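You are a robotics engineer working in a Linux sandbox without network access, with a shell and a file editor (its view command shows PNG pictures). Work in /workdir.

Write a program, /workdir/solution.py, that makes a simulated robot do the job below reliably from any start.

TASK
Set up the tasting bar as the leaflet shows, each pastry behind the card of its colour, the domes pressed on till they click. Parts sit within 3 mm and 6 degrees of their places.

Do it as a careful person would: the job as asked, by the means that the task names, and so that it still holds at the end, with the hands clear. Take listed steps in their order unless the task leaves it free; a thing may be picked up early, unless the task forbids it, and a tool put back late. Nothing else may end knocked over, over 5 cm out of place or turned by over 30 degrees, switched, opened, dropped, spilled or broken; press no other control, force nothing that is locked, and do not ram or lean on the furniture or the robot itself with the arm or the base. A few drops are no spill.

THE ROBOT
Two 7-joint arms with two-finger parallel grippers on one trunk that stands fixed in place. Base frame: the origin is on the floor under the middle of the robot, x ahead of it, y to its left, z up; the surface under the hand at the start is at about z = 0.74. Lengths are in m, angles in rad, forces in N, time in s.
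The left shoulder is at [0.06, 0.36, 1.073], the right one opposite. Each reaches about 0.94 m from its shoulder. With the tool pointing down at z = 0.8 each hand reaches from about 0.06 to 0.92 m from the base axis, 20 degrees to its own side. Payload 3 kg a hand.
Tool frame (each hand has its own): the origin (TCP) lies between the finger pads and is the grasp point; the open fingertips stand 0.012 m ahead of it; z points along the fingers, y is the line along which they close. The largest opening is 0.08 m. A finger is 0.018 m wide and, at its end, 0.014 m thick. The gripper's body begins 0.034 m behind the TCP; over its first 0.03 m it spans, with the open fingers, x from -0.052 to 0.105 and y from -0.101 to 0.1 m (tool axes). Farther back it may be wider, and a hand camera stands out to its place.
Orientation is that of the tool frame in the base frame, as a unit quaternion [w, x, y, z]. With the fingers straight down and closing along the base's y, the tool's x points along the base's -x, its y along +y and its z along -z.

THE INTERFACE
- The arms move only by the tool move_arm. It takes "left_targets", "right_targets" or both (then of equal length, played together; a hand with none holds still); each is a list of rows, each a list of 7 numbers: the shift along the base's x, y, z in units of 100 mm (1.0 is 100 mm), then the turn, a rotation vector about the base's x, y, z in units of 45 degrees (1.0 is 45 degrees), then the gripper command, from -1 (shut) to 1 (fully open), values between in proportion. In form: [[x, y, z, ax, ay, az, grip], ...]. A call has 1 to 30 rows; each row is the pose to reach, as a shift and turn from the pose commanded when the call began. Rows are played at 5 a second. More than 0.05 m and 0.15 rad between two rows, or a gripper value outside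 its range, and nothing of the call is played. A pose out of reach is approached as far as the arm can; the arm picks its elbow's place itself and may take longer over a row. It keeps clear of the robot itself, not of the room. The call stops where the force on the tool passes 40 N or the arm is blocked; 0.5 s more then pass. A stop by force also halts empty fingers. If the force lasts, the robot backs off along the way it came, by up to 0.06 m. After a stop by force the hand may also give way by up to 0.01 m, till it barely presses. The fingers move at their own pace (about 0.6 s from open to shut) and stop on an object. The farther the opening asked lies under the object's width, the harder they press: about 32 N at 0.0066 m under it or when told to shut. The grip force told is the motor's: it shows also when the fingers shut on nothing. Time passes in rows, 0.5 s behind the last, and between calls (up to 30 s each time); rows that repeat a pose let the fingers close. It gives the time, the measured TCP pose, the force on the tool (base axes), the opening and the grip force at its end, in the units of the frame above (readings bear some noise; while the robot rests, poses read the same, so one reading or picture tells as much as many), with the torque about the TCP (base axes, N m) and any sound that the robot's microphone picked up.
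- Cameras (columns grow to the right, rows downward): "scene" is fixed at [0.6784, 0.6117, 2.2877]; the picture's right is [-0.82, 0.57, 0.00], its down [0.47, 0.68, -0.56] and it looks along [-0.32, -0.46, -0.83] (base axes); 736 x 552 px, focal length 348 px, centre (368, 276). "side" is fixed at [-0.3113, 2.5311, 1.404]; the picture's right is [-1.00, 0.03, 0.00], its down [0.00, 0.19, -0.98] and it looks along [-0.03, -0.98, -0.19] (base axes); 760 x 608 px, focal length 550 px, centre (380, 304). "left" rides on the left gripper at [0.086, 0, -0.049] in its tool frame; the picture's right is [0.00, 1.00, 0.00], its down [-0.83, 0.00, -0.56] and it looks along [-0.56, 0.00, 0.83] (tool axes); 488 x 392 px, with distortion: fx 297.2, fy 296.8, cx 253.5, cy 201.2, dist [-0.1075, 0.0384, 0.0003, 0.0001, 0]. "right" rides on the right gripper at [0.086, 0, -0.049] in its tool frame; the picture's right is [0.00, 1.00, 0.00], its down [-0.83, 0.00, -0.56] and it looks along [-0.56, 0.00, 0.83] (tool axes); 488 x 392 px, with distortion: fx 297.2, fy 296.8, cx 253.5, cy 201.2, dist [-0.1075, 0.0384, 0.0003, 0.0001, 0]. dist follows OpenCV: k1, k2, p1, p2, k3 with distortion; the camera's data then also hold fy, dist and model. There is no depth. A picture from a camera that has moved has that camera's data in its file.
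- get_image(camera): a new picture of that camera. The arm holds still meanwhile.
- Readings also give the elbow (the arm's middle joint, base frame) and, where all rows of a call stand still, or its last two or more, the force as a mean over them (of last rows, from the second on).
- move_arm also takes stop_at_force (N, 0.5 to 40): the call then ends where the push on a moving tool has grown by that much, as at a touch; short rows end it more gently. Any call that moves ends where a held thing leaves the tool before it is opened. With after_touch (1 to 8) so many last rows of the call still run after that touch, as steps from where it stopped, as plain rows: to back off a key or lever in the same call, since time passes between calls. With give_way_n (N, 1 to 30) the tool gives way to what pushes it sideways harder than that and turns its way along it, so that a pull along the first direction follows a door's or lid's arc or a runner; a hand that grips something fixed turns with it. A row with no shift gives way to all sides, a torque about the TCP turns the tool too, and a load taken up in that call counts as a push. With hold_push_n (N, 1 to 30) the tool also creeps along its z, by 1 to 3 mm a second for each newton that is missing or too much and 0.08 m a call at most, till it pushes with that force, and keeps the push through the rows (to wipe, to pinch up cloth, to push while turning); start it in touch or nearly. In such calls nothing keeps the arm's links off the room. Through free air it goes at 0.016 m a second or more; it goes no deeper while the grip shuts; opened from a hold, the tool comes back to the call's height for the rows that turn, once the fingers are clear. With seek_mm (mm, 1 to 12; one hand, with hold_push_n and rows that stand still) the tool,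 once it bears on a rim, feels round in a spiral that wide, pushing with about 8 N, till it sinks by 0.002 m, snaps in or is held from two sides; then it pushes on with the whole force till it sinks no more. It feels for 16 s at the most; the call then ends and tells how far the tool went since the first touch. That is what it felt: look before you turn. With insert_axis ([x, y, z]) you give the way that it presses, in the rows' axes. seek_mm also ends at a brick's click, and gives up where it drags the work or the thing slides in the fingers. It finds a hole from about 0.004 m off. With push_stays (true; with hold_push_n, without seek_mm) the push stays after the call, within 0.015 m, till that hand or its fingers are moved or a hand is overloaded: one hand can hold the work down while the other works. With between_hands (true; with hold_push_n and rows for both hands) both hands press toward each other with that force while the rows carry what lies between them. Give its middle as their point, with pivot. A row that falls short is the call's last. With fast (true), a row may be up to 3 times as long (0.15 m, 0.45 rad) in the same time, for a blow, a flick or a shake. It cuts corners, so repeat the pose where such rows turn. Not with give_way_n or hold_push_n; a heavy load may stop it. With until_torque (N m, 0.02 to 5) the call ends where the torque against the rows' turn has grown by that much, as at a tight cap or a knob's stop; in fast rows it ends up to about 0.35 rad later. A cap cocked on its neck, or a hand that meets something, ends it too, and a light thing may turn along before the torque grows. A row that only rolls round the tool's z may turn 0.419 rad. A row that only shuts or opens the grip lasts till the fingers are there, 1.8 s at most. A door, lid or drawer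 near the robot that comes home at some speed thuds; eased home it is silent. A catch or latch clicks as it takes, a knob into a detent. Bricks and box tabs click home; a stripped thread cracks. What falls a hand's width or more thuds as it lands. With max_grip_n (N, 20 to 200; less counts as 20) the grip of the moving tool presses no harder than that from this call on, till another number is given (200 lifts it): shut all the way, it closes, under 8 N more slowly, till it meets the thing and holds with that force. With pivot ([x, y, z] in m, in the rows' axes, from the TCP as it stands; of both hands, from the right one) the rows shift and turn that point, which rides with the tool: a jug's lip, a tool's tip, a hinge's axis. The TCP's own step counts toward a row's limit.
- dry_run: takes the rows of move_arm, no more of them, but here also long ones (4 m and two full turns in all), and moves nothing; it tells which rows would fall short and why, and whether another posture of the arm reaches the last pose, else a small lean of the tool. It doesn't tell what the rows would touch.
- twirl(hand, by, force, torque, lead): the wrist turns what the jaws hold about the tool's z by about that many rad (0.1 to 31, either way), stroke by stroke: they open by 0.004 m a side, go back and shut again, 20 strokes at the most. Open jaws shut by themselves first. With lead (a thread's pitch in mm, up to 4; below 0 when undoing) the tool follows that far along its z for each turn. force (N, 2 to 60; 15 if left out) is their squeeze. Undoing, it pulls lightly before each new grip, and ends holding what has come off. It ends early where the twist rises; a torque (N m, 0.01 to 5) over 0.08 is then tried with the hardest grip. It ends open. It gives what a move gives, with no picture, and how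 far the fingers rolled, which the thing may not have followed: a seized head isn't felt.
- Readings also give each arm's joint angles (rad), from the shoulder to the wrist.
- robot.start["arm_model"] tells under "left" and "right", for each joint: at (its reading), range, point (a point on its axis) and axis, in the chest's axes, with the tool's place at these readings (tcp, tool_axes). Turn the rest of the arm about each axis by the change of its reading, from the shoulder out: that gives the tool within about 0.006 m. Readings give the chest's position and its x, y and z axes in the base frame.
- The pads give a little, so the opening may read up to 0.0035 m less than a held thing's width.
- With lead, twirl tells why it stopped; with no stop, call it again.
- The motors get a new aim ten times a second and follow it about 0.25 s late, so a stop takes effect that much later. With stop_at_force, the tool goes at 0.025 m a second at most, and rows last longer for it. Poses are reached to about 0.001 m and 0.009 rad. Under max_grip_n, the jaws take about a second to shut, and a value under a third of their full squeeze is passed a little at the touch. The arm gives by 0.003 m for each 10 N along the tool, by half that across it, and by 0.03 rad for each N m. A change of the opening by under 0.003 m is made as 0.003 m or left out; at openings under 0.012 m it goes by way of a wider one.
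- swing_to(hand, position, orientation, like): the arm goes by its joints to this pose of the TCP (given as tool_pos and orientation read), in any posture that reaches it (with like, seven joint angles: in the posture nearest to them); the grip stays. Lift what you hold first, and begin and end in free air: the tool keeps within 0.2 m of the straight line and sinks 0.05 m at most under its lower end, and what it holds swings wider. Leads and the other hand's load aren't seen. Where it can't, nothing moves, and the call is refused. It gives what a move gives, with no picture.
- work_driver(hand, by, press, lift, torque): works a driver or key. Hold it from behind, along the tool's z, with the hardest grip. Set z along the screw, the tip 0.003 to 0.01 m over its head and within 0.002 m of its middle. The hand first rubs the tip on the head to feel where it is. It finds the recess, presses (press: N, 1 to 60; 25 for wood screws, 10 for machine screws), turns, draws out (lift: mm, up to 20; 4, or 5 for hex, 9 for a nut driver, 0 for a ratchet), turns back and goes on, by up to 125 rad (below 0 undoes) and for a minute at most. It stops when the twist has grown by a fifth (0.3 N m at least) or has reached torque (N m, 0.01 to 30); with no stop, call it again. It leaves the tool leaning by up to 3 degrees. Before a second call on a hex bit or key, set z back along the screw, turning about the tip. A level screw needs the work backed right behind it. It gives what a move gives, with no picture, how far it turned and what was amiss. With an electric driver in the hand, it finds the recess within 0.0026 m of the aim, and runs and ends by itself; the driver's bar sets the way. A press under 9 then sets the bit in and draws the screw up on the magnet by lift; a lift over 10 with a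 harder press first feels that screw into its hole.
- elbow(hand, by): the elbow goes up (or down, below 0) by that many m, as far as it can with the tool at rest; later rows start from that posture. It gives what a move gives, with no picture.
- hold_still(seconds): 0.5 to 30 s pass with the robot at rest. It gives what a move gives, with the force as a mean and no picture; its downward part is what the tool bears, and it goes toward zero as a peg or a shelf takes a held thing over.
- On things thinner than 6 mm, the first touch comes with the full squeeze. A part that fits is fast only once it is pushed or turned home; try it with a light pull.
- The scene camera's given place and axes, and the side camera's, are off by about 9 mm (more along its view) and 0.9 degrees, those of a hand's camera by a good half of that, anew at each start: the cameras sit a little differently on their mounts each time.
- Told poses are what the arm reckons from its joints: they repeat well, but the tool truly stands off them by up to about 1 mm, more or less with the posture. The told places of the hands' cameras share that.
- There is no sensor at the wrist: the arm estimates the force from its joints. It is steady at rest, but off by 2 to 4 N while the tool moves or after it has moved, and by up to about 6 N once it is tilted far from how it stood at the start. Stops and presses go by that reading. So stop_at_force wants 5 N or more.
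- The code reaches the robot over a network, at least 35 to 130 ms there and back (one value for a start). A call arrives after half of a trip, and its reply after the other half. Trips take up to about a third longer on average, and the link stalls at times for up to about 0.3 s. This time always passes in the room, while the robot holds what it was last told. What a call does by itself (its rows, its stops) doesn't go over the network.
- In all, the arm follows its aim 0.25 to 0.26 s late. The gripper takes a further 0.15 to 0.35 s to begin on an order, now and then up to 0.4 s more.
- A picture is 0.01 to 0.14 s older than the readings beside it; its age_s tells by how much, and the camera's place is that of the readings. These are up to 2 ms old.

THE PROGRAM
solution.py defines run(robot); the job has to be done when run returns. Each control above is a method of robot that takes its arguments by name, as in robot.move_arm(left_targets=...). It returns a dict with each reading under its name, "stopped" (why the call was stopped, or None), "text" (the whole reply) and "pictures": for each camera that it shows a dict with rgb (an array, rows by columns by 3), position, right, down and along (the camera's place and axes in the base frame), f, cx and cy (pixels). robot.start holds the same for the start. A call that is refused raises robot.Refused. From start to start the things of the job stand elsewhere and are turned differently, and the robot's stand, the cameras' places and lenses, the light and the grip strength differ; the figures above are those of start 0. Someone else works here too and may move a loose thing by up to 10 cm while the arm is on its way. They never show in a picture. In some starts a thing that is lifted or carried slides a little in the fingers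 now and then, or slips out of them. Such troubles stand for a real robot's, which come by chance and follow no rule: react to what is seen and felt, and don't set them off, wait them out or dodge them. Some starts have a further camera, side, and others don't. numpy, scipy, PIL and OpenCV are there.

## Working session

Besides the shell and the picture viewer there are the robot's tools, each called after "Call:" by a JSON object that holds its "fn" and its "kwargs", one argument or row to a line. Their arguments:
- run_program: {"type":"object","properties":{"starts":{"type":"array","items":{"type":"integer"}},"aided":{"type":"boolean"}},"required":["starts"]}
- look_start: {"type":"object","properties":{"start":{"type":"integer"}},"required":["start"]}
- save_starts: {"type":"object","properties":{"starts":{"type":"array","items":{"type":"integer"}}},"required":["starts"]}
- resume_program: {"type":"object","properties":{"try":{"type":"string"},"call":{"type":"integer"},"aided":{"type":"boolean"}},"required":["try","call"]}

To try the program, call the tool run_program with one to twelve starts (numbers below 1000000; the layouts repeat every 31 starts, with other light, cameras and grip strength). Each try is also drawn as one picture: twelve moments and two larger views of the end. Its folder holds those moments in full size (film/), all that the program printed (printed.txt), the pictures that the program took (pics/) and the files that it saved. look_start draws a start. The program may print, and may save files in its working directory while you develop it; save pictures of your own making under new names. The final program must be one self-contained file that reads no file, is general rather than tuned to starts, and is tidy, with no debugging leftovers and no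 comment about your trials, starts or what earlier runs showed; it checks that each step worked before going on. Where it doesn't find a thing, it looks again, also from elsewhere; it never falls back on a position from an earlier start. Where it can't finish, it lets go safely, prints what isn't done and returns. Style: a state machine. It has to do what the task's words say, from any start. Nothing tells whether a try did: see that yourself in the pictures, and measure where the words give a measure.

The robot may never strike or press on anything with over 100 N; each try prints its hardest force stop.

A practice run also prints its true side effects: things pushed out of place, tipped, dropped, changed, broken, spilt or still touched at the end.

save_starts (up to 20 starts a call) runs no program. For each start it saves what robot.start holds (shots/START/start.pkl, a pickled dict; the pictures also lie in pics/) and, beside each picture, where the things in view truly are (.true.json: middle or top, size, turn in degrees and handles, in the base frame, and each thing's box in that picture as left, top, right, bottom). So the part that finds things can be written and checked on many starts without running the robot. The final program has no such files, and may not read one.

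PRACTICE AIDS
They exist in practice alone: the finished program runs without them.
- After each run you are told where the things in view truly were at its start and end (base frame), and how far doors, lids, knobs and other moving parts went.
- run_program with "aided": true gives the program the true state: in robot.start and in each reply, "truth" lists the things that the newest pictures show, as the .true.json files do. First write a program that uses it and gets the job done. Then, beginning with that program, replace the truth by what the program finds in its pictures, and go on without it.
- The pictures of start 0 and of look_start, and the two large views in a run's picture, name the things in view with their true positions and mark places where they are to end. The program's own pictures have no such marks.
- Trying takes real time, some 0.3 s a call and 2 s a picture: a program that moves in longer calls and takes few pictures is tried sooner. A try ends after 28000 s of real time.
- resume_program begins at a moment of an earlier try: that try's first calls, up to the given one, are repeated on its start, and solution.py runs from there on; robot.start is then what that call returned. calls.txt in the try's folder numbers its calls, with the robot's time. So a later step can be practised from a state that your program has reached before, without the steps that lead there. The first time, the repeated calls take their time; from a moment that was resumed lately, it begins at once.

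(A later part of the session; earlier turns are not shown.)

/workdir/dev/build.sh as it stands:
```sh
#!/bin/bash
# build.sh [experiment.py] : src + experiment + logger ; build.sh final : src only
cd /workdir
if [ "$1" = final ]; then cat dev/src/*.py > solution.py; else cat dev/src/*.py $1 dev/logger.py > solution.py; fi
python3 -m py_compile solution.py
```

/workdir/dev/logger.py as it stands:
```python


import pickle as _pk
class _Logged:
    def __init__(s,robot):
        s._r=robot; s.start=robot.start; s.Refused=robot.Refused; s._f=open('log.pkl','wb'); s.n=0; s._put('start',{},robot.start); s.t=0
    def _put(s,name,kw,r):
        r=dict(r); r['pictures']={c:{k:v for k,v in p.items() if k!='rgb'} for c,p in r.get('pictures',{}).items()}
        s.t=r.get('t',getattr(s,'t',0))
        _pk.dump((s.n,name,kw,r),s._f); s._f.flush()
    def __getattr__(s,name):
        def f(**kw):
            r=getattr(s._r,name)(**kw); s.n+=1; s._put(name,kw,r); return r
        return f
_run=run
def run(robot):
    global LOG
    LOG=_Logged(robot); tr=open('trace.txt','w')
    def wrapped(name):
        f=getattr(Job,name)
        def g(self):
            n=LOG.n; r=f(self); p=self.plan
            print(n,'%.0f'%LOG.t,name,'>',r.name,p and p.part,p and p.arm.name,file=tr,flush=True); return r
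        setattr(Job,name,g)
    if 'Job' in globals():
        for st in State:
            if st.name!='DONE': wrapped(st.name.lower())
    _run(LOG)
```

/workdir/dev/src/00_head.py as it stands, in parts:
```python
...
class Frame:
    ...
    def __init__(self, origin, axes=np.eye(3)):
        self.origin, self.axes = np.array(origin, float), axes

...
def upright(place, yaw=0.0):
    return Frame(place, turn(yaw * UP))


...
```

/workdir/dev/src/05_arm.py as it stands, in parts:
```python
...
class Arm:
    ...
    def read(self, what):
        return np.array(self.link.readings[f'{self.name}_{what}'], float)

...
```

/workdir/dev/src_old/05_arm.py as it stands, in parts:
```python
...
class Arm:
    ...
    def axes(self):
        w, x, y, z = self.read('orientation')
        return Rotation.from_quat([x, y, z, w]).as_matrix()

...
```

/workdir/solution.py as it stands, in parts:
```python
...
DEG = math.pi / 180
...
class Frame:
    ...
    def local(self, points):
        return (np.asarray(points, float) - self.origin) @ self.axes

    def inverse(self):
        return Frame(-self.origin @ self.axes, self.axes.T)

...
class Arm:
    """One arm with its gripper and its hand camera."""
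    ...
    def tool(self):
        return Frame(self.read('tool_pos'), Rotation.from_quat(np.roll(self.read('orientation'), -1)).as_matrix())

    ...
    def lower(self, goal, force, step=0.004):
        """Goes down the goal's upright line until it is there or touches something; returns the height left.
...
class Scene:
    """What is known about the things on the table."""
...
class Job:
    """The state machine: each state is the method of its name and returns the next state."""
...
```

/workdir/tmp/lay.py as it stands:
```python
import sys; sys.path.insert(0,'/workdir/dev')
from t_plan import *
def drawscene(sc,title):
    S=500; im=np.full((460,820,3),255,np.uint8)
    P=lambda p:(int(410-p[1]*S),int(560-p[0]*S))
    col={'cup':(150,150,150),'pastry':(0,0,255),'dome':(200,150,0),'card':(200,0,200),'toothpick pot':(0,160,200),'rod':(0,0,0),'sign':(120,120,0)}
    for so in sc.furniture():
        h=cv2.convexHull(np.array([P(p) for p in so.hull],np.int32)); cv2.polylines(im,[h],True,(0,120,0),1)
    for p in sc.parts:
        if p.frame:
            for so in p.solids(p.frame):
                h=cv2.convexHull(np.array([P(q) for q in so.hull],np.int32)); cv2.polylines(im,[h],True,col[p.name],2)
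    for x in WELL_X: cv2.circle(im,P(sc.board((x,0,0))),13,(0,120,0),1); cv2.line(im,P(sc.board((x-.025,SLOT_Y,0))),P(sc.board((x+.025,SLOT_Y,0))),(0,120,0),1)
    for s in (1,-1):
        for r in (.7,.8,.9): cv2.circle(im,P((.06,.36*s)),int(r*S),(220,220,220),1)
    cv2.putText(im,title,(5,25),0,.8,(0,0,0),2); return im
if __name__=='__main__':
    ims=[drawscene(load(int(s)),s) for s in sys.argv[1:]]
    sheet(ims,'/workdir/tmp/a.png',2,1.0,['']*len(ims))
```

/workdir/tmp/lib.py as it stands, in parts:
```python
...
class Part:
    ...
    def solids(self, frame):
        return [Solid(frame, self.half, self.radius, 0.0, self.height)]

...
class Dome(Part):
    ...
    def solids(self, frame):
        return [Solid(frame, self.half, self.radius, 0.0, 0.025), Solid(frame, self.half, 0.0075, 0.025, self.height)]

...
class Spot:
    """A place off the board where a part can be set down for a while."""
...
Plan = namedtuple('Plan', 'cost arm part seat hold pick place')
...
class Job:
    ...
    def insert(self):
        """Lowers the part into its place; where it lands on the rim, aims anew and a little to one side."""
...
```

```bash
        if self.fallbacks:
            self.seat = self.fallbacks.pop(0)
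            return State.CARRY
        self.set_down_here()
        return State.RELEASE

    def finish(self):
        """Sets down what is still held and takes both hands away."""
        if self.held:
            self.set_down_here()
            self.release()
        self.park(self.arms)
        return State.DONE


def run(robot):
    Job(robot).run()
E
cat > dev/t_plan.py <<'E'
import sys,time; sys.path.insert(0,'/workdir/dev')
from runs import *
G=lib(); globals().update(G)
scenes=pickle.load(open('/workdir/tmp/scenes.pkl','rb'))
TN={'cup':'cup','pastry':'bak','card':'flav','toothpick pot':'pot','rod':'rod','sign':'tasting sign','dome':'dome'}
class FakeArm(Arm):
    pose=None
def load(s):
    sc=Scene()
    if s in scenes:
        d=scenes[s]; sc.board=upright(*d['board']); sc.leaflet=upright(*d['leaflet'])
        for p,f in zip(sc.parts,d['parts']): p.frame=upright(*f)
    else:
        T=truth(s); B=[t for t in T if 'board' in t['name']][0]; sc.board=upright((*B['centre'][:2],.74),B['yaw']*DEG)
        for p in sc.parts:
            t=[t for t in T if TN[p.name] in t['name'] and (p.flavour or '') in t['name']]
            if t: T.remove(t[0]); p.frame=like(upright((*t[0]['centre'][:2],.74+p.stands_at),t[0]['yaw']*DEG),FACING_ROBOT)
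        c=np.array([p.frame.origin for p in sc.parts if isinstance(p,Card) and p.frame]); sc.leaflet=upright((c[:,0].max()+.05,c[:,1].mean(),.74),-90*DEG)
    sc.trodden=[p.frame.origin for p in sc.parts if p.frame]
    sc.note_holders(); return sc
if __name__=='__main__':
  for s in map(int,sys.argv[1:]) if sys.argv[1:] else range(31):
    sc=load(s); t0=time.time()
    class R: start=pickle.load(open(f'/workdir/shots/{s}/start.pkl','rb'))
    link=Link(R); arms=[FakeArm(link,'left'),FakeArm(link,'right')]
    for a in arms: a.pose=a.park
    o=[]; seats=sc.seats; relays=0
    for kind,group in itertools.groupby(seats,key=lambda s:s.kind):
        group=list(group); line=kind.name[:2]+':'
        while group:
            loose=[p for p in sc.parts if p.frame and not p.seat]
            jobs=[(p,se) for se in group for p in loose if se.takes(p)]
            if not jobs: break
            pl=best_plan(sc,arms,jobs,[])
            if not pl and relays<5: pl=clearing_plan(sc,arms,jobs,[p for p in loose if not isinstance(p,Card)],[]); relays+=1
            if not pl: line+=' FAIL(%s)'%(','.join({str(j[0])[:3] for j in jobs})); break
            line+=' %s%s'%(pl.arm.name[0],'%d'%round(pl.pick[4]/DEG) if abs(pl.pick[4])>.01 else '')+('[%.0f]'%pl.cost if pl.cost>12 else '')
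            if isinstance(pl.seat,Spot): pl.part.frame=pl.seat.frame; line+='<%s %.2f %.2f>'%(pl.part.name[:3],*pl.seat.frame.origin[:2])
            else: sc.put(pl.part,pl.seat); group.remove(pl.seat)
            for a in arms: a.pose=raised(pl.place,.06) if a is pl.arm else a.park
        if '<' in line or 'FAIL' in line or '[' in line: o.append(line)
    print(s,'|'.join(o),'%.0fs'%(time.time()-t0),flush=True)
E
(python3 dev/t_plan.py $(seq 0 15) > tmp/p1.txt 2>&1 & python3 dev/t_plan.py $(seq 16 30) > tmp/p2.txt 2>&1; wait); cat tmp/p1.txt tmp/p2.txt
```

```text
0  3s
1 pa: l-20 l-20 l<rod 0.62 0.42> l-20 l<rod 0.46 0.12> l28|ca: r-10 r-10 r-10 r[29] 3s
2  4s
3 cu: l l10 l10 l35[13] 3s
4 ca: r-10 r-10 r l<rod 0.42 0.14> r 3s
5 pa: l-10 l-20 l-20 l<rod 0.64 0.34> l42[12] 3s
6 ca: r-10 r-10 r-10 r<rod 0.42 -0.22> r10 3s
7 ca: r-10 r-10 r-10 l<rod 0.54 -0.26> l10 3s
8 ca: r-10 r-10 r-10 r<rod 0.48 -0.16> r10 3s
9 ca: r-10 r-10 r-10 r<rod 0.60 -0.44> r 3s
10  3s
11 ca: r-10 r-10 r-10 r<rod 0.44 -0.02> r10 3s
12  3s
13  3s
14 ca: r r-10 r28[12] l<rod 0.64 -0.16> r-10 2s
15 ca: r r r r<rod 0.50 -0.02> r10[12] 3s
16  2s
17  2s
18 ca: r r r r<rod 0.56 0.20> r 2s
19 ca: r r-10 l-20[29] l<rod 0.44 0.34> r-20 3s
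20  3s
21  2s
22 ca: r r r-10 r-10<rod 0.56 0.04> r 2s
23 cu: l l10 l-10 l<rod 0.74 0.08> l-10<rod 0.72 -0.06> l35[13]|ca: r r r r<rod 0.72 -0.06> r<rod 0.72 -0.06> r<rod 0.72 -0.06> FAIL(pur) 3s
24  3s
25 cu: l l l l-10<rod 0.62 0.24> r<rod 0.66 -0.30> l28 3s
26 pa: l35 l35 l28 l<rod 0.66 0.34> l28 2s
27  3s
28 pa: l35 l28[14] l<rod 0.62 0.42> l28[17] l42[17] 2s
29 ca: r r r r<rod 0.56 0.20> r 3s
30 ca: r r r r<rod 0.52 0.20> r 3s
```

```bash
cd /workdir && cat > tmp/sub.py <<'E'
def sub(f,a,b,n=1):
    import glob
    p=glob.glob('/workdir/dev/src/'+f+'*')[0]; s=open(p).read(); assert s.count(a)>=1,(f,a); assert n==0 or s.count(a)==n,(f,a,s.count(a)); open(p,'w').write(s.replace(a,b))
E
python3 - <<'E'
import sys; sys.path.insert(0,'/workdir/tmp')
from sub import sub
sub('25','''    """A place on the board, and the places that have to be filled before it."""
''','''    """A place on the board, and the places that have to be filled before it."""
    cost = 0.0
''')
sub('25','''    def __init__(self, frame, depth=0.0):
        self.frame, self.depth = frame, depth
''','''    def __init__(self, frame, depth=0.0, cost=0.0):
        self.frame, self.depth, self.cost = frame, depth, cost
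''')
sub('30','for solid in self.solids(but=part)], axis=0) - max(part.half)','for solid in self.solids()], axis=0) - max(part.half)')
sub('30','spots.append(Spot(upright(best, self.board.yaw)))','spots.append(Spot(upright(best, self.board.yaw), cost=100 * max(0.0, 0.15 - room.max())))')
sub('40','Plan(hold.cost + pick.cost + place.cost + part','Plan(hold.cost + seat.cost + pick.cost + place.cost + part')
E
(python3 dev/t_plan.py 1 4 5 6 7 8 9 11 14 > tmp/p1.txt 2>&1 & python3 dev/t_plan.py 15 18 19 22 23 25 26 28 29 30 > tmp/p2.txt 2>&1; wait); cat tmp/p1.txt tmp/p2.txt; python3 tmp/lay.py 23 1 28 19
```

```text
1 pa: l-20 l-20 l<rod 0.62 0.42> l-20 l<rod 0.46 0.38> l28 3s
4 ca: r-10 r-10 r l<rod 0.58 0.44> r 4s
5 pa: l-10 l-20 l-20 l<rod 0.52 0.36> l42[12] 3s
6 ca: r-10 r-10 r-10 r<rod 0.58 -0.42> r10 4s
7 ca: r-10 r-10 r-10 l<rod 0.48 -0.30> l10 3s
8 ca: r-10 r-10 r-10 r<rod 0.56 -0.48> r10 3s
9 ca: r-10 r-10 r-10 r<rod 0.54 0.24> r 3s
11 ca: r-10 r-10 r-10 r<rod 0.48 -0.38> r-10 3s
14 ca: r r-10 r28[12] l10<rod 0.38 0.22> r-10 2s
15 ca: r r r r<rod 0.50 0.28> r 3s
18 ca: r r r r<rod 0.48 0.18> r 2s
19 ca: r r-10 l-20[29] l<rod 0.46 0.52> r-20 3s
22 ca: r r r-10 r-20<rod 0.64 0.24> r 2s
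23 cu: l l10 l-10 l-10<rod 0.60 0.40> l-10<rod 0.44 0.24> l35[13] 4s
25 cu: l l l l-10<rod 0.62 0.36> r<rod 0.66 -0.30> l28 3s
26 pa: l35 l35 l28 l<rod 0.62 0.42> l28 2s
28 pa: l35 l28[14] l<rod 0.46 0.44> l28[17] l42[17] 2s
29 ca: r r r r<rod 0.52 0.26> r 3s
30 ca: r r r r-10<rod 0.52 0.32> r 2s
```

View /workdir/tmp/a.png

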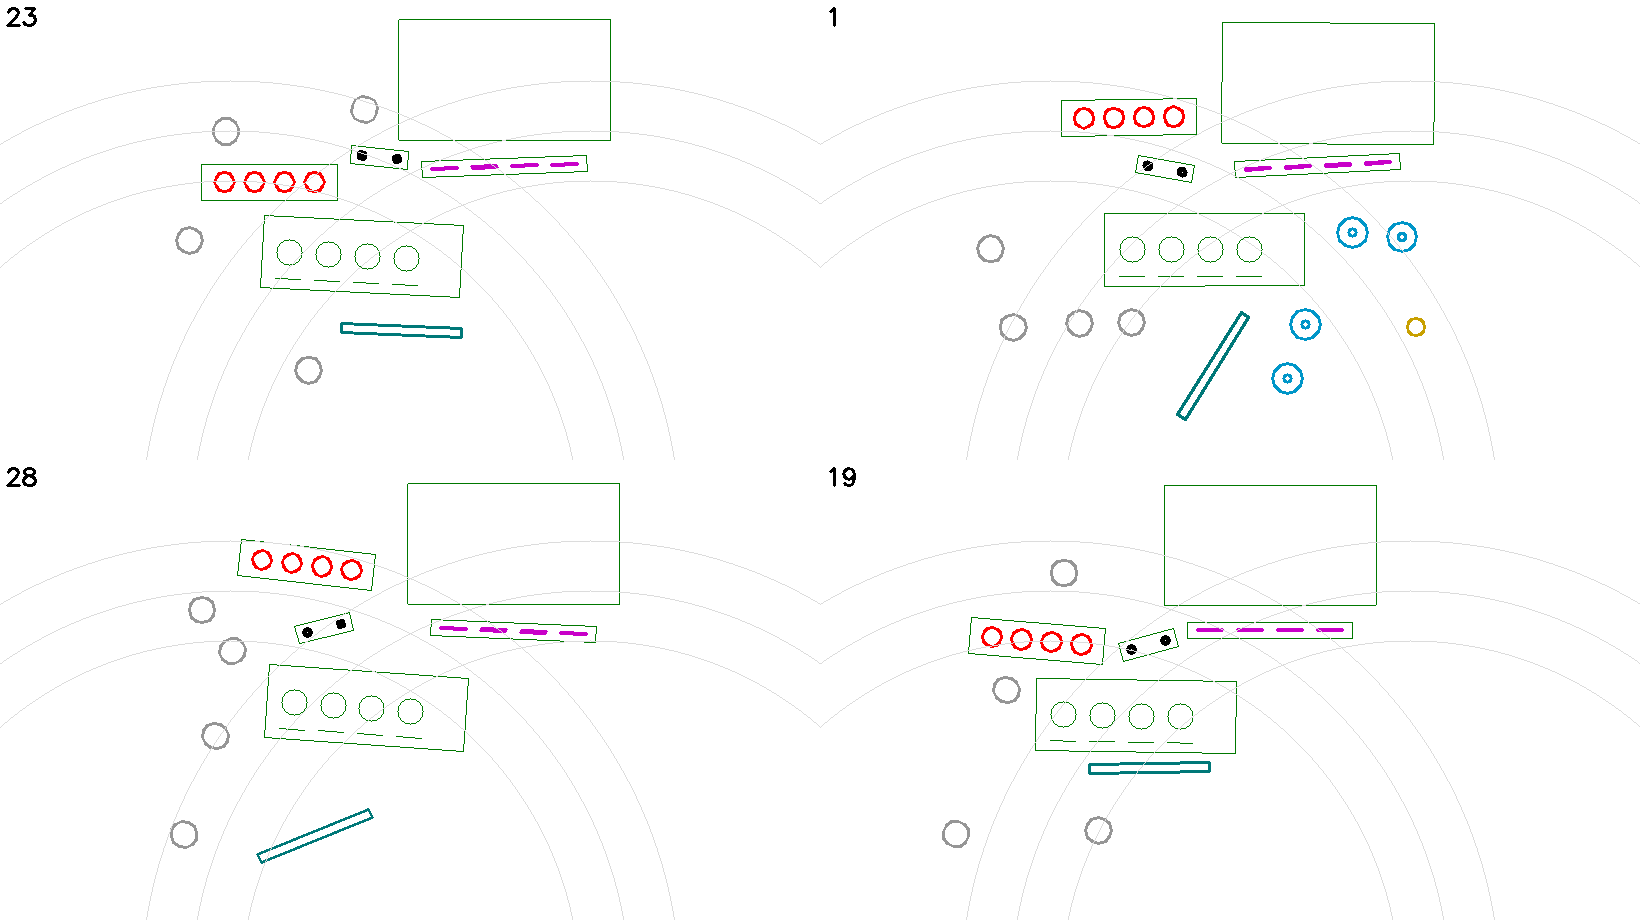

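```bash
cd /workdir && python3 - <<'E'
s=open('dev/logger.py').read()
s=s[:s.index('_run=run')]+'''_run=run
def run(robot):
    global LOG,measure_held
    LOG=_Logged(robot); tr=open('trace.txt','w'); notes=[]; mm=lambda v:','.join('%.1f'%(x*1e3) for x in v); fr=open('scenes.pkl','wb')
    def wrapped(name):
        f=getattr(Job,name)
        def g(self):
            n=LOG.n; notes.clear(); r=f(self); p=self.plan
            if name=='choose' and p: notes.append('cost %.0f yaw %.0f>%.0f pitch %.0f %s'%(p.cost,p.pick[3]/DEG,p.place[3]/DEG,p.pick[4]/DEG,type(p.seat).__name__))
            if name=='survey': notes[:]=[x for x in notes if x.startswith('R')]+['missing '+','.join(str(q) for q in self.scene.parts if not q.frame)]
            print(n,'%.0f'%LOG.t,name,'>',r.name,str(self.part).replace(' ','_'),self.arm and self.arm.name[0],*notes,file=tr,flush=True)
            F=lambda f:f and (f.origin,f.axes); sc=self.scene
            _pk.dump(dict(n0=n,n1=LOG.n,state=name,next=r.name,part=self.part and sc.parts.index(self.part),board=F(sc.board),leaflet=F(sc.leaflet),held=F(self.held),goal=self.goal,
                     seat=sc.seats.index(self.seat) if self.seat in sc.seats else None,parts=[(F(q.frame),q.seat and sc.seats.index(q.seat)) for q in sc.parts],
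                     cams={a.name:a.camera and (F(a.camera.seat),a.camera.correction,a.camera.table_tint) for a in self.arms}),fr); fr.flush()
            return r
        setattr(Job,name,g)
    if 'Job' in globals():
        for st in State:
            if st.name!='DONE': wrapped(st.name.lower())
        mb,mh,ms,cb,lo,fa=Scene.measure_board,measure_held,Scene.measure,globals()['calibrate'],Arm.lower,Job.fail
        def mb2(self,view,seat,load=()):
            f=mb(self,view,seat,load); notes.append('B(%s %.2f %d)'%(mm(self.board.local(f.frame(seat.frame.origin))[:2]-seat.frame.origin[:2]),f.share,f.count)); return f
        def mh2(view,part,held):
            f=mh(view,part,held); s=view.tool.inverse()@f.frame; notes.append('H(%s p%.1f %.2f %d)'%(mm((s.origin-held.origin)[::2]),cv2.Rodrigues(s.axes@held.axes.T)[0][1,0]/DEG,f.share,f.count)); return f
        def ms2(self,part,views,frame,reaches=(8,4,2)):
            f=ms(self,part,views,frame,reaches)
            if len(views)==1 and f.share>.3 or part.seat: notes.append('%s(%s %.2f %d)'%('R'+part.name[:2] if part.seat else 'M',mm((f.frame.origin-frame.origin)[:2]),f.share,f.count))
            return f
        def cb2(views,coarse):
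            f=cb(views,coarse); notes.append('Rcal(%.2f %d)'%(f.share,f.count)); return f
        def lo2(self,goal,force,step=0.004):
            h=lo(self,goal,force,step)
            if h>.0012: notes.append('left%.1f'%(h*1e3))
            return h
        def fa2(self,what): notes.append('!!'+what); return fa(self,what)
        Scene.measure_board,measure_held,Scene.measure,Arm.lower,Job.fail=mb2,mh2,ms2,lo2,fa2; globals()['calibrate']=cb2
    _run(LOG)
'''
open('dev/logger.py','w').write(s)
E
dev/build.sh dev/none.py && python3 -m pyflakes solution.py 2>/dev/null | head
```

```text
(no output)
```

Call:
{"fn": "run_program", "kwargs": {
  "starts": [0,6,1],
  "aided": true
}}

```text
start 0: the program ran to its end; ended at 1057 s after 788 calls; force stops 0; side effects: none; picture: runs/022_start0/film.png
truly, at the start (base frame, m): tasting board middle [0.648, 0.052, 0.755], turned -90.0 degrees; sample cup middle [0.699, 0.501, 0.75], turned 54.0 degrees; green bakpia pastry middle [0.82, 0.29, 0.756], turned 91.0 degrees; green flavour card middle [0.804, -0.166, 0.768], turned -97.0 degrees; sample cup middle [0.568, 0.457, 0.75], turned -9.0 degrees; yellow bakpia pastry middle [0.818, 0.41, 0.756], turned 91.0 degrees; yellow flavour card middle [0.784, -0.325, 0.768], turned -97.0 degrees; sample cup middle [0.623, 0.37, 0.75], turned 118.0 degrees; purple bakpia pastry middle [0.821, 0.23, 0.756], turned 91.0 degrees; purple flavour card middle [0.814, -0.087, 0.768], turned -97.0 degrees; sample cup middle [0.417, 0.438, 0.75], turned 79.0 degrees; brown bakpia pastry middle [0.819, 0.35, 0.756], turned 91.0 degrees; brown flavour card middle [0.794, -0.246, 0.768], turned -97.0 degrees; sign rod middle [0.776, 0.082, 0.813], turned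 82.0 degrees; sign rod middle [0.766, 0.013, 0.813], turned 82.0 degrees; tasting sign middle [0.442, 0.218, 0.762], turned -84.0 degrees
truly, at the end (base frame, m): tasting board middle [0.649, 0.052, 0.755], turned -90.0 degrees; sample cup middle [0.649, 0.042, 0.772], turned 55.0 degrees; green bakpia pastry middle [0.648, 0.199, 0.779], turned 87.0 degrees; green flavour card middle [0.595, 0.197, 0.776], turned -90.0 degrees; sample cup middle [0.649, 0.12, 0.772], turned -9.0 degrees; yellow bakpia pastry middle [0.647, 0.12, 0.779], turned 96.0 degrees; yellow flavour card middle [0.597, 0.119, 0.776], turned -90.0 degrees; sample cup middle [0.649, 0.198, 0.772], turned 118.0 degrees; purple bakpia pastry middle [0.648, 0.041, 0.779], turned 81.0 degrees; purple flavour card middle [0.598, 0.042, 0.776], turned -90.0 degrees; sample cup middle [0.649, -0.037, 0.772], turned 79.0 degrees; brown bakpia pastry middle [0.648, -0.037, 0.779], turned 92.0 degrees; brown flavour card middle [0.597, -0.036, 0.776], turned -90.0 degrees; sign rod middle [0.704, 0.153, 0.82], turned 82.0 degrees; sign rod middle [0.704, -0.048, 0.82], turned 82.0 degrees; tasting sign middle [0.704, 0.052, 0.893], turned -90.0 degrees
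green pastry: slipped out
dome: the hand did not get over it
dome: the hand did not get over it
dome: the hand did not get over it
toothpick pot: is not in its place
sign: the hand did not get over it
Not done: toothpick pot

start 6: the program ran to its end; ended at 1645 s after 1325 calls; force stops 0; side effects: none; picture: runs/022_start6/film.png
truly, at the start (base frame, m): tasting board middle [0.628, -0.043, 0.755], turned -92.0 degrees; sample cup middle [0.726, 0.395, 0.75], turned -100.0 degrees; green bakpia pastry middle [0.827, 0.157, 0.756], turned 87.0 degrees; green flavour card middle [0.747, -0.228, 0.768], turned -90.0 degrees; sample cup middle [0.47, 0.305, 0.75], turned -62.0 degrees; yellow bakpia pastry middle [0.832, 0.277, 0.756], turned 87.0 degrees; yellow flavour card middle [0.746, -0.388, 0.768], turned -90.0 degrees; sample cup middle [0.383, 0.029, 0.75], turned 58.0 degrees; purple bakpia pastry middle [0.824, 0.097, 0.756], turned 87.0 degrees; purple flavour card middle [0.747, -0.148, 0.768], turned -90.0 degrees; sample cup middle [0.656, 0.298, 0.75], turned 149.0 degrees; brown bakpia pastry middle [0.829, 0.217, 0.756], turned 87.0 degrees; brown flavour card middle [0.746, -0.308, 0.768], turned -90.0 degrees; sign rod middle [0.769, 0.013, 0.813], turned 90.0 degrees; sign rod middle [0.77, -0.057, 0.813], turned 90.0 degrees; tasting sign middle [0.379, -0.085, 0.762], turned -155.0 degrees
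truly, at the end (base frame, m): tasting board middle [0.628, -0.043, 0.755], turned -92.0 degrees; sample cup middle [0.631, 0.024, 0.772], turned -103.0 degrees; green bakpia pastry middle [0.633, 0.102, 0.779], turned 87.0 degrees; green flavour card middle [0.582, 0.103, 0.776], turned -92.0 degrees; sample cup middle [0.625, -0.131, 0.772], turned -45.0 degrees; yellow bakpia pastry middle [0.63, 0.025, 0.779], turned 86.0 degrees; yellow flavour card middle [0.578, 0.025, 0.776], turned -92.0 degrees; sample cup middle [0.628, -0.053, 0.772], turned 56.0 degrees; purple bakpia pastry middle [0.628, -0.054, 0.779], turned 86.0 degrees; purple flavour card middle [0.747, -0.147, 0.768], turned -90.0 degrees; sample cup middle [0.633, 0.101, 0.772], turned 147.0 degrees; brown bakpia pastry middle [0.624, -0.129, 0.779], turned 81.0 degrees; brown flavour card middle [0.6, -0.42, 0.741], turned -88.0 degrees; sign rod middle [0.687, 0.055, 0.819], turned 89.0 degrees; sign rod middle [0.77, -0.057, 0.813], turned 90.0 degrees; tasting sign middle [0.379, -0.085, 0.762], turned -155.0 degrees
green card: does not go in
yellow card: slipped out
brown card: does not go in
brown card: no way to its place
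brown card: no way to its place
brown card: no way to its place
brown card: did not stay where it was set down
brown card: not where it was
green card: the hand did not get over it
yellow card: the hand did not get over it
rod: no way to its place
brown card: not where it was
rod: no way to its place
rod: no way to its place
rod: no way to its place
Not done: purple card
Not done: brown card
Not done: rod
Not done: sign

start 1: the program ran to its end; ended at 5012 s after 3950 calls; force stops 0; side effects: none; picture: runs/022_start1/film.png
truly, at the start (base frame, m): tasting board middle [0.62, 0.05, 0.755], turned -90.0 degrees; sample cup middle [0.475, 0.196, 0.75], turned -74.0 degrees; green bakpia pastry middle [0.885, 0.172, 0.756], turned 91.0 degrees; green flavour card middle [0.786, -0.136, 0.768], turned -87.0 degrees; sample cup middle [0.622, 0.479, 0.75], turned 165.0 degrees; yellow bakpia pastry middle [0.883, 0.292, 0.756], turned 91.0 degrees; yellow flavour card middle [0.794, -0.295, 0.768], turned -87.0 degrees; sample cup middle [0.465, 0.433, 0.75], turned -16.0 degrees; purple bakpia pastry middle [0.886, 0.112, 0.756], turned 91.0 degrees; purple flavour card middle [0.782, -0.056, 0.768], turned -87.0 degrees; sample cup middle [0.473, 0.3, 0.75], turned 94.0 degrees; brown bakpia pastry middle [0.884, 0.232, 0.756], turned 91.0 degrees; brown flavour card middle [0.79, -0.215, 0.768], turned -87.0 degrees; sign rod middle [0.788, 0.164, 0.813], turned 80.0 degrees; sign rod middle [0.775, 0.095, 0.813], turned 80.0 degrees; tasting sign middle [0.387, 0.033, 0.762], turned 148.0 degrees
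truly, at the end (base frame, m): tasting board middle [0.62, 0.05, 0.755], turned -90.0 degrees; sample cup middle [0.621, 0.117, 0.772], turned -74.0 degrees; green bakpia pastry middle [0.617, 0.193, 0.779], turned 122.0 degrees; green flavour card middle [0.522, -0.26, 0.741], turned 90.0 degrees; sample cup middle [0.621, -0.038, 0.772], turned -170.0 degrees; yellow bakpia pastry middle [0.62, 0.118, 0.779], turned 43.0 degrees; yellow flavour card middle [0.795, -0.295, 0.768], turned -87.0 degrees; sample cup middle [0.619, 0.195, 0.772], turned -11.0 degrees; purple bakpia pastry middle [0.886, 0.112, 0.756], turned 91.0 degrees; purple flavour card middle [0.568, 0.039, 0.776], turned -90.0 degrees; sample cup middle [0.62, 0.039, 0.772], turned 94.0 degrees; brown bakpia pastry middle [0.62, -0.038, 0.779], turned 61.0 degrees; brown flavour card middle [0.8, -0.215, 0.78], turned -81.0 degrees; sign rod middle [0.6, 0.439, 0.805], turned 75.0 degrees; sign rod middle [0.675, 0.15, 0.819], turned 83.0 degrees; tasting sign middle [0.387, 0.033, 0.762], turned 148.0 degrees
cup: not where it was
cup: slipped out
cup: slipped out
green pastry: the hand met something on its way down
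green pastry: the hand met something on its way down
green pastry: the hand met something on its way down
green pastry: the hand did not get over it
purple pastry: the hand did not get over it
purple pastry: the hand did not get over it
purple pastry: the hand did not get over it
purple pastry: the hand did not get over it
purple pastry: the hand did not get over it
purple pastry: the hand did not get over it
purple pastry: the hand did not get over it
dome: no way to its place
dome: slipped out
dome: no way to its place
dome: no way to its place
dome: the hand met something on its way down
dome: no way to its place
dome: no way to its place
dome: no way to its place
dome: no way to its place
dome: no way to its place
dome: no way to its place
dome: no way to its place
dome: no way to its place
dome: no way to its place
purple card: the hand met something on its way down
green card: no way to its place
brown card: does not go in
brown card: does not go in
brown card: no way to its place
brown card: no way to its place
brown card: no way to its place
brown card: did not stay where it was set down
yellow card: no way to its place
purple card: the hand did not get over it
purple card: the hand met something on its way down
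brown card: not where it was
green card: no way to its place
yellow card: no way to its place
green card: no way to its place
yellow card: no way to its place
green card: the hand did not get over it
purple card: the hand did not get over it
purple card: the hand met something on its way down
green card: no way to its place
green card: does not go in
green card: no way to its place
green card: did not stay where it was set down
yellow card: no way to its place
yellow card: no way to its place
yellow card: no way to its place
yellow card: no way to its place
yellow card: slipped out
toothpick pot: is not in its place
rod: no way to its place
rod: no way to its place
rod: slipped out
Not done: purple pastry
Not done: dome
Not done: dome
Not done: green card
Not done: yellow card
Not done: brown card
Not done: toothpick pot
Not done: rod
Not done: sign
```

```bash
cd /workdir
cut -c1-170 runs/022_start0/trace.txt | grep -v "carry > AIM\|release > CHECK\|insert > RELEASE" | sed 's/ > [A-Z_]*//' | head -130
```

```text
0 55 survey None None Rcal(0.98 1989) Rcal(0.99 1621) missing 
44 55 choose cup l cost 3 yaw 0>0 pitch 0 Seat
44 76 approach cup l M(1.7,0.2 0.96 77)
50 85 grasp cup l M(0.2,0.0 0.76 61) H(0.6,-0.2 p0.6 0.59 36)
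59 92 aim cup l H(0.8,-0.6 p-0.0 0.63 38) B(-0.3,-0.3 0.90 122) H(0.6,-0.4 p-0.1 1.00 61) B(-0.3,-0.3 0.87 81)
67 98 check cup l B(-0.2,-0.4 0.94 130) M(-0.4,0.4 1.00 48)
68 98 choose cup l cost 4 yaw 0>0 pitch 0 Seat
68 103 approach cup l M(0.0,0.0 0.99 79)
72 112 grasp cup l M(-0.5,0.3 0.72 58) H(0.4,-0.7 p-0.1 0.77 46)
81 120 aim cup l H(0.4,-0.5 p0.1 0.67 40) B(-0.3,-0.6 0.97 145) H(0.2,-0.3 p-0.1 0.92 56) B(-0.5,0.0 0.85 77)
89 126 check cup l B(-0.2,-0.5 0.94 145) M(0.7,0.5 1.00 48)
90 126 choose cup l cost 4 yaw 0>0 pitch 0 Seat
90 131 approach cup l M(1.9,0.3 1.00 80)
94 141 grasp cup l M(-0.6,0.1 0.74 59) H(0.5,-0.9 p-0.3 0.63 38)
103 149 aim cup l H(0.3,-0.5 p-0.2 0.75 45) B(-0.3,-0.2 0.97 144) H(0.2,-0.3 p-0.3 0.97 59) B(-0.4,-0.1 0.86 87)
112 156 check cup l B(-0.3,-0.3 0.91 133) M(-0.5,0.2 1.00 48)
113 156 choose cup l cost 5 yaw 30>30 pitch 10 Seat
113 162 approach cup l M(-0.1,0.1 0.96 77)
117 172 grasp cup l M(-0.0,-0.1 0.94 75) H(0.3,-0.0 p-0.2 0.86 54)
126 180 aim cup l H(0.3,-0.1 p-0.2 0.94 59) B(-0.4,-0.4 0.96 152) H(0.3,-0.2 p-0.3 1.00 62) B(-0.6,-0.7 0.96 112)
134 187 check cup l B(-0.3,-0.6 0.97 166) M(0.5,0.3 1.00 48)
135 187 choose green_pastry l cost 5 yaw 40>40 pitch 0 Seat
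135 193 approach green_pastry l M(1.0,1.9 0.99 99)
139 207 grasp green_pastry l M(0.3,0.3 0.83 83) H(0.0,1.6 p-0.3 0.05 4) !!slipped out
149 257 survey green_pastry l Rcu(0.1,0.7 0.99 278) Rcu(-0.5,-0.1 0.95 202) Rcu(-0.4,0.1 0.95 267) Rcu(0.4,0.2 0.95 217) missing 
186 257 choose green_pastry l cost 4 yaw 70>70 pitch 0 Seat
186 272 approach green_pastry l M(0.8,1.7 0.82 82)
192 282 grasp green_pastry l M(-0.1,0.5 0.69 69) H(-1.2,-0.1 p0.5 0.85 73)
202 289 aim green_pastry l H(-1.1,-0.1 p0.5 0.85 73) B(-0.0,-1.4 0.85 93) H(-1.2,-0.0 p0.5 0.85 73) B(-0.4,-1.3 0.79 69)
210 295 check green_pastry l B(0.1,-1.2 0.87 105) M(-0.1,1.2 0.86 65)
211 295 choose purple_pastry l cost 5 yaw 60>50 pitch 0 Seat
211 300 approach purple_pastry l M(1.0,1.6 0.94 94)
215 310 grasp purple_pastry l M(0.2,0.4 0.66 66) H(-0.6,0.3 p0.4 0.57 50)
225 318 aim purple_pastry l H(-1.6,0.8 p-0.0 0.86 76) B(-0.1,-1.4 0.96 152) H(-1.1,0.6 p-0.4 0.95 84) B(-0.1,-1.1 0.86 125)
233 324 check purple_pastry l B(0.0,-1.4 0.93 176) M(-0.9,-0.8 1.00 76)
234 324 choose yellow_pastry l cost 5 yaw 50>50 pitch 0 Seat
234 331 approach yellow_pastry l M(1.4,0.2 0.96 96)
238 341 grasp yellow_pastry l M(-0.2,0.1 0.92 92) H(-1.2,-0.8 p0.1 0.92 79)
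248 349 aim yellow_pastry l H(-1.2,-0.9 p0.1 0.91 78) B(-0.0,-1.0 0.93 112) H(-1.3,-0.8 p-0.0 0.76 65) B(-0.1,-1.4 0.83 102)
256 355 check yellow_pastry l B(-0.3,-1.4 0.94 140) M(-1.5,0.4 0.87 66)
257 355 choose brown_pastry l cost 5 yaw 50>50 pitch 0 Seat
257 360 approach brown_pastry l M(1.2,1.6 0.93 93)
261 371 grasp brown_pastry l M(-0.3,0.6 0.90 90) H(-0.1,-0.2 p-0.1 0.91 78)
271 380 aim brown_pastry l H(0.4,-0.4 p0.2 0.71 61) B(-0.3,-1.2 0.95 188) H(0.0,-0.3 p-0.1 0.72 63) B(-0.3,-1.3 0.88 122)
279 387 check brown_pastry l B(-0.3,-1.2 0.95 213) M(-0.1,0.4 0.86 66)
280 387 choose dome l cost 1 yaw 50>50 pitch 0 Seat
280 391 approach dome l M(0.0,-0.8 1.00 40)
284 400 grasp dome l M(0.0,0.0 0.88 36) H(-0.1,-0.5 p-0.0 0.92 12)
293 407 aim dome l H(-0.1,-0.5 p-0.0 0.77 10) B(-0.3,-1.3 0.98 202) H(0.0,-0.2 p0.1 1.00 13) B(-0.5,-1.5 0.92 160)
297 411 insert dome l
300 422 press dome l
311 426 check dome l B(-0.1,-1.2 0.97 207) M(-0.1,-0.8 1.00 40)
312 426 choose dome r cost 1 yaw 0>0 pitch 0 Seat
312 437 approach dome r M(-1.2,-0.6 0.97 39)
318 446 grasp dome r M(0.5,-0.0 1.00 42) H(0.0,-0.2 p0.1 1.00 12)
327 454 aim dome r H(-0.1,-0.4 p-0.0 0.69 9) B(-0.2,0.5 0.87 113) H(-0.1,-0.5 p0.0 0.85 11) B(-0.1,0.5 0.75 60)
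331 456 insert dome r
333 465 press dome r
342 468 check dome r B(-0.3,0.2 0.88 119) M(0.5,0.8 1.00 41)
343 468 choose dome r cost 2 yaw 0>0 pitch 0 Seat
343 474 approach dome r M(0.4,-0.4 1.00 40)
347 483 grasp dome r M(1.3,0.1 0.98 41) H(0.0,0.1 p0.0 1.00 12)
356 492 aim dome r H(0.1,0.7 p0.0 0.62 8) B(-0.9,0.1 0.88 114) H(0.0,0.1 p-0.0 0.92 11) B(-0.6,0.3 0.77 61)
360 494 insert dome r left3.7
362 508 press dome r
375 511 check dome r B(-0.8,0.3 0.85 126) M(0.3,0.4 1.00 41)
376 511 choose dome l cost 4 yaw 0>0 pitch -10 Seat
376 515 approach dome l !!the hand did not get over it
379 515 choose dome l cost 4 yaw -30>-30 pitch -10 Seat
379 516 approach dome l !!the hand did not get over it
381 516 choose dome l cost 4 yaw -60>-60 pitch -10 Seat
381 518 approach dome l !!the hand did not get over it
383 518 choose dome r cost 4 yaw 100>80 pitch -10 Seat
383 524 approach dome r M(-0.5,0.6 1.00 41)
387 533 grasp dome r M(-0.3,0.1 0.44 18) H(-0.0,0.0 p0.0 0.00 0)
396 542 aim dome r H(0.3,2.1 p-0.1 0.17 2) B(-0.9,-0.6 0.80 66) H(0.4,2.2 p-0.1 0.42 5) B(-1.1,-0.9 0.75 61)
400 545 insert dome r left3.1
402 551 press dome r
409 554 check dome r B(-1.2,-0.7 0.81 74) M(0.6,-0.2 0.95 39)
410 554 choose brown_card r cost 7 yaw 173>180 pitch 10 Seat
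410 563 approach brown_card r M(-0.7,-0.8 0.93 56) M(1.8,-1.6 0.73 44) M(2.2,4.3 0.75 45) M(-1.7,-4.1 0.34 20) M(1.6,-0.3 0.40 23)
414 572 grasp brown_card r M(-0.7,0.0 0.79 48) H(0.0,-0.8 p-0.9 0.91 64)
423 580 aim brown_card r H(0.0,-0.8 p-0.9 0.91 64) B(0.1,-0.9 0.76 97) H(-0.2,-0.8 p-1.1 0.91 64) B(0.0,-1.0 0.82 40)
427 586 insert brown_card r left11.0
431 586 aim brown_card r H(2.4,0.4 p5.7 0.96 70) B(0.1,-1.3 0.77 34)
437 593 check brown_card r B(0.3,-0.7 0.79 70) M(-0.4,0.5 0.97 58)
438 593 choose green_card r cost 6 yaw 173>180 pitch 10 Seat
438 598 approach green_card r M(0.6,-0.3 0.98 59) M(0.7,-0.1 0.33 19)
442 607 grasp green_card r M(-1.1,0.5 0.79 48) H(0.1,-1.0 p-0.8 0.92 65)
451 617 aim green_card r H(0.3,-1.1 p-0.6 0.75 53) B(-0.0,-1.2 0.99 98) H(0.1,-0.9 p-0.9 0.92 65) B(-0.2,-1.3 0.93 50)
460 625 check green_card r B(-0.1,-1.0 0.88 66) M(-2.2,-0.4 0.93 56)
461 625 choose yellow_card r cost 7 yaw 173>180 pitch 10 Seat
461 631 approach yellow_card r M(-0.7,0.3 0.93 56)
465 640 grasp yellow_card r M(-0.6,0.3 0.77 47) H(0.0,-0.7 p-1.0 0.90 64)
474 650 aim yellow_card r H(0.1,-0.7 p-0.9 0.83 59) B(-0.2,-1.1 0.67 60) H(-0.5,-0.6 p-1.5 0.89 63) B(0.2,-1.2 1.00 32)
478 655 insert yellow_card r left11.7
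482 655 aim yellow_card r H(-0.8,-0.6 p-1.9 0.92 65) B(0.2,-1.3 0.97 28)
483 660 insert yellow_card r left10.6
487 660 aim yellow_card r H(1.9,-0.2 p2.6 0.96 69) B(0.2,-1.4 1.00 24)
493 668 check yellow_card r B(-0.1,-1.0 0.76 47) M(-1.0,-1.8 0.78 47)
494 668 choose purple_card r cost 8 yaw 173>180 pitch 10 Seat
494 675 approach purple_card r M(1.4,0.7 1.00 60) M(1.9,2.5 0.40 23)
498 684 grasp purple_card r M(-1.3,0.3 0.79 48) H(0.1,-0.9 p-1.0 1.00 73)
507 693 aim purple_card r H(-0.1,-0.8 p-1.4 1.00 74) B(-0.3,-0.9 0.79 53) H(-0.0,-0.7 p-1.1 0.95 69) B(-1.3,-0.8 0.89 8)
511 698 insert purple_card r left11.2
515 698 aim purple_card r H(-0.1,-0.7 p-1.2 0.85 62) B(-1.4,-1.2 0.80 4)
516 704 insert purple_card r left9.4
521 704 aim purple_card r H(1.4,-0.4 p1.7 0.93 68) B(-0.6,-1.3 1.00 3)
522 709 insert purple_card r left10.8
526 709 aim purple_card r H(2.1,-0.1 p3.5 0.97 72) B(-1.4,-1.6 0.57 4)
533 718 check purple_card r B(-0.0,-0.8 1.00 28) M(1.7,0.3 1.00 60)
534 718 choose toothpick_pot r cost 3 yaw 170>150 pitch 0 Seat
534 724 approach toothpick_pot r M(-4.0,1.1 0.56 45)
538 733 grasp toothpick_pot r M(0.3,-0.6 0.62 50) H(-0.1,-1.6 p-0.1 0.70 40)
547 740 aim toothpick_pot r H(-1.0,1.1 p-0.6 0.44 25) B(-0.0,-0.1 0.83 35) H(-0.1,-0.0 p-0.1 0.44 25) B(-0.2,-0.2 0.82 18)
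555 749 check toothpick_pot r B(-0.5,-0.8 0.83 20) !!is not in its place
557 815 survey toothpick_pot r Rdo(0.2,0.7 0.99 116) Rdo(0.9,0.2 0.99 159) Rdo(0.3,-0.4 0.97 153) Rdo(0.1,-0.1 0.95 125) Rca(-2.0,-0.4 0.91 187) Rca(1.8,-1.0 0.6
609 858 survey toothpick_pot r Rdo(0.2,0.9 0.99 154) Rdo(0.9,0.2 0.99 159) Rdo(0.3,-0.4 0.97 153) Rdo(0.2,0.1 0.95 127) Rca(-2.1,-0.2 0.95 196) Rca(0.9,-0.5 0.72
641 858 choose toothpick_pot r
641 858 choose rod l cost 1 yaw 20>20 pitch 0 Seat
641 872 approach rod l M(-6.9,-3.6 0.87 104)
647 881 grasp rod l M(-0.4,-0.3 0.88 105) H(-0.8,1.0 p-0.6 0.93 85)
656 886 aim rod l H(-0.7,1.1 p-0.5 0.91 83) B(-0.3,-0.7 1.00 82) H(-0.7,1.0 p-0.5 0.90 82) B(-0.0,-0.9 1.00 64)
664 893 check rod l B(-0.1,-0.3 1.00 68) M(-0.3,-0.3 0.93 112)
665 893 choose rod l cost 1 yaw 20>20 pitch 0 Seat
665 897 approach rod l M(-5.6,-1.9 0.92 110)
669 906 grasp rod l M(-0.1,0.6 0.84 101) H(-0.8,1.0 p-0.6 0.89 81)
678 912 aim rod l H(-0.7,1.1 p-0.6 0.91 83) B(-0.4,-0.7 0.86 84) H(-0.9,1.2 p-0.6 0.92 84) B(-0.5,-0.9 0.83 70)
686 920 check rod l B(-0.6,-0.8 0.83 70) M(-0.3,-0.5 0.93 111)
687 920 choose sign r cost 4 yaw 96>90 pitch 0 Seat
```

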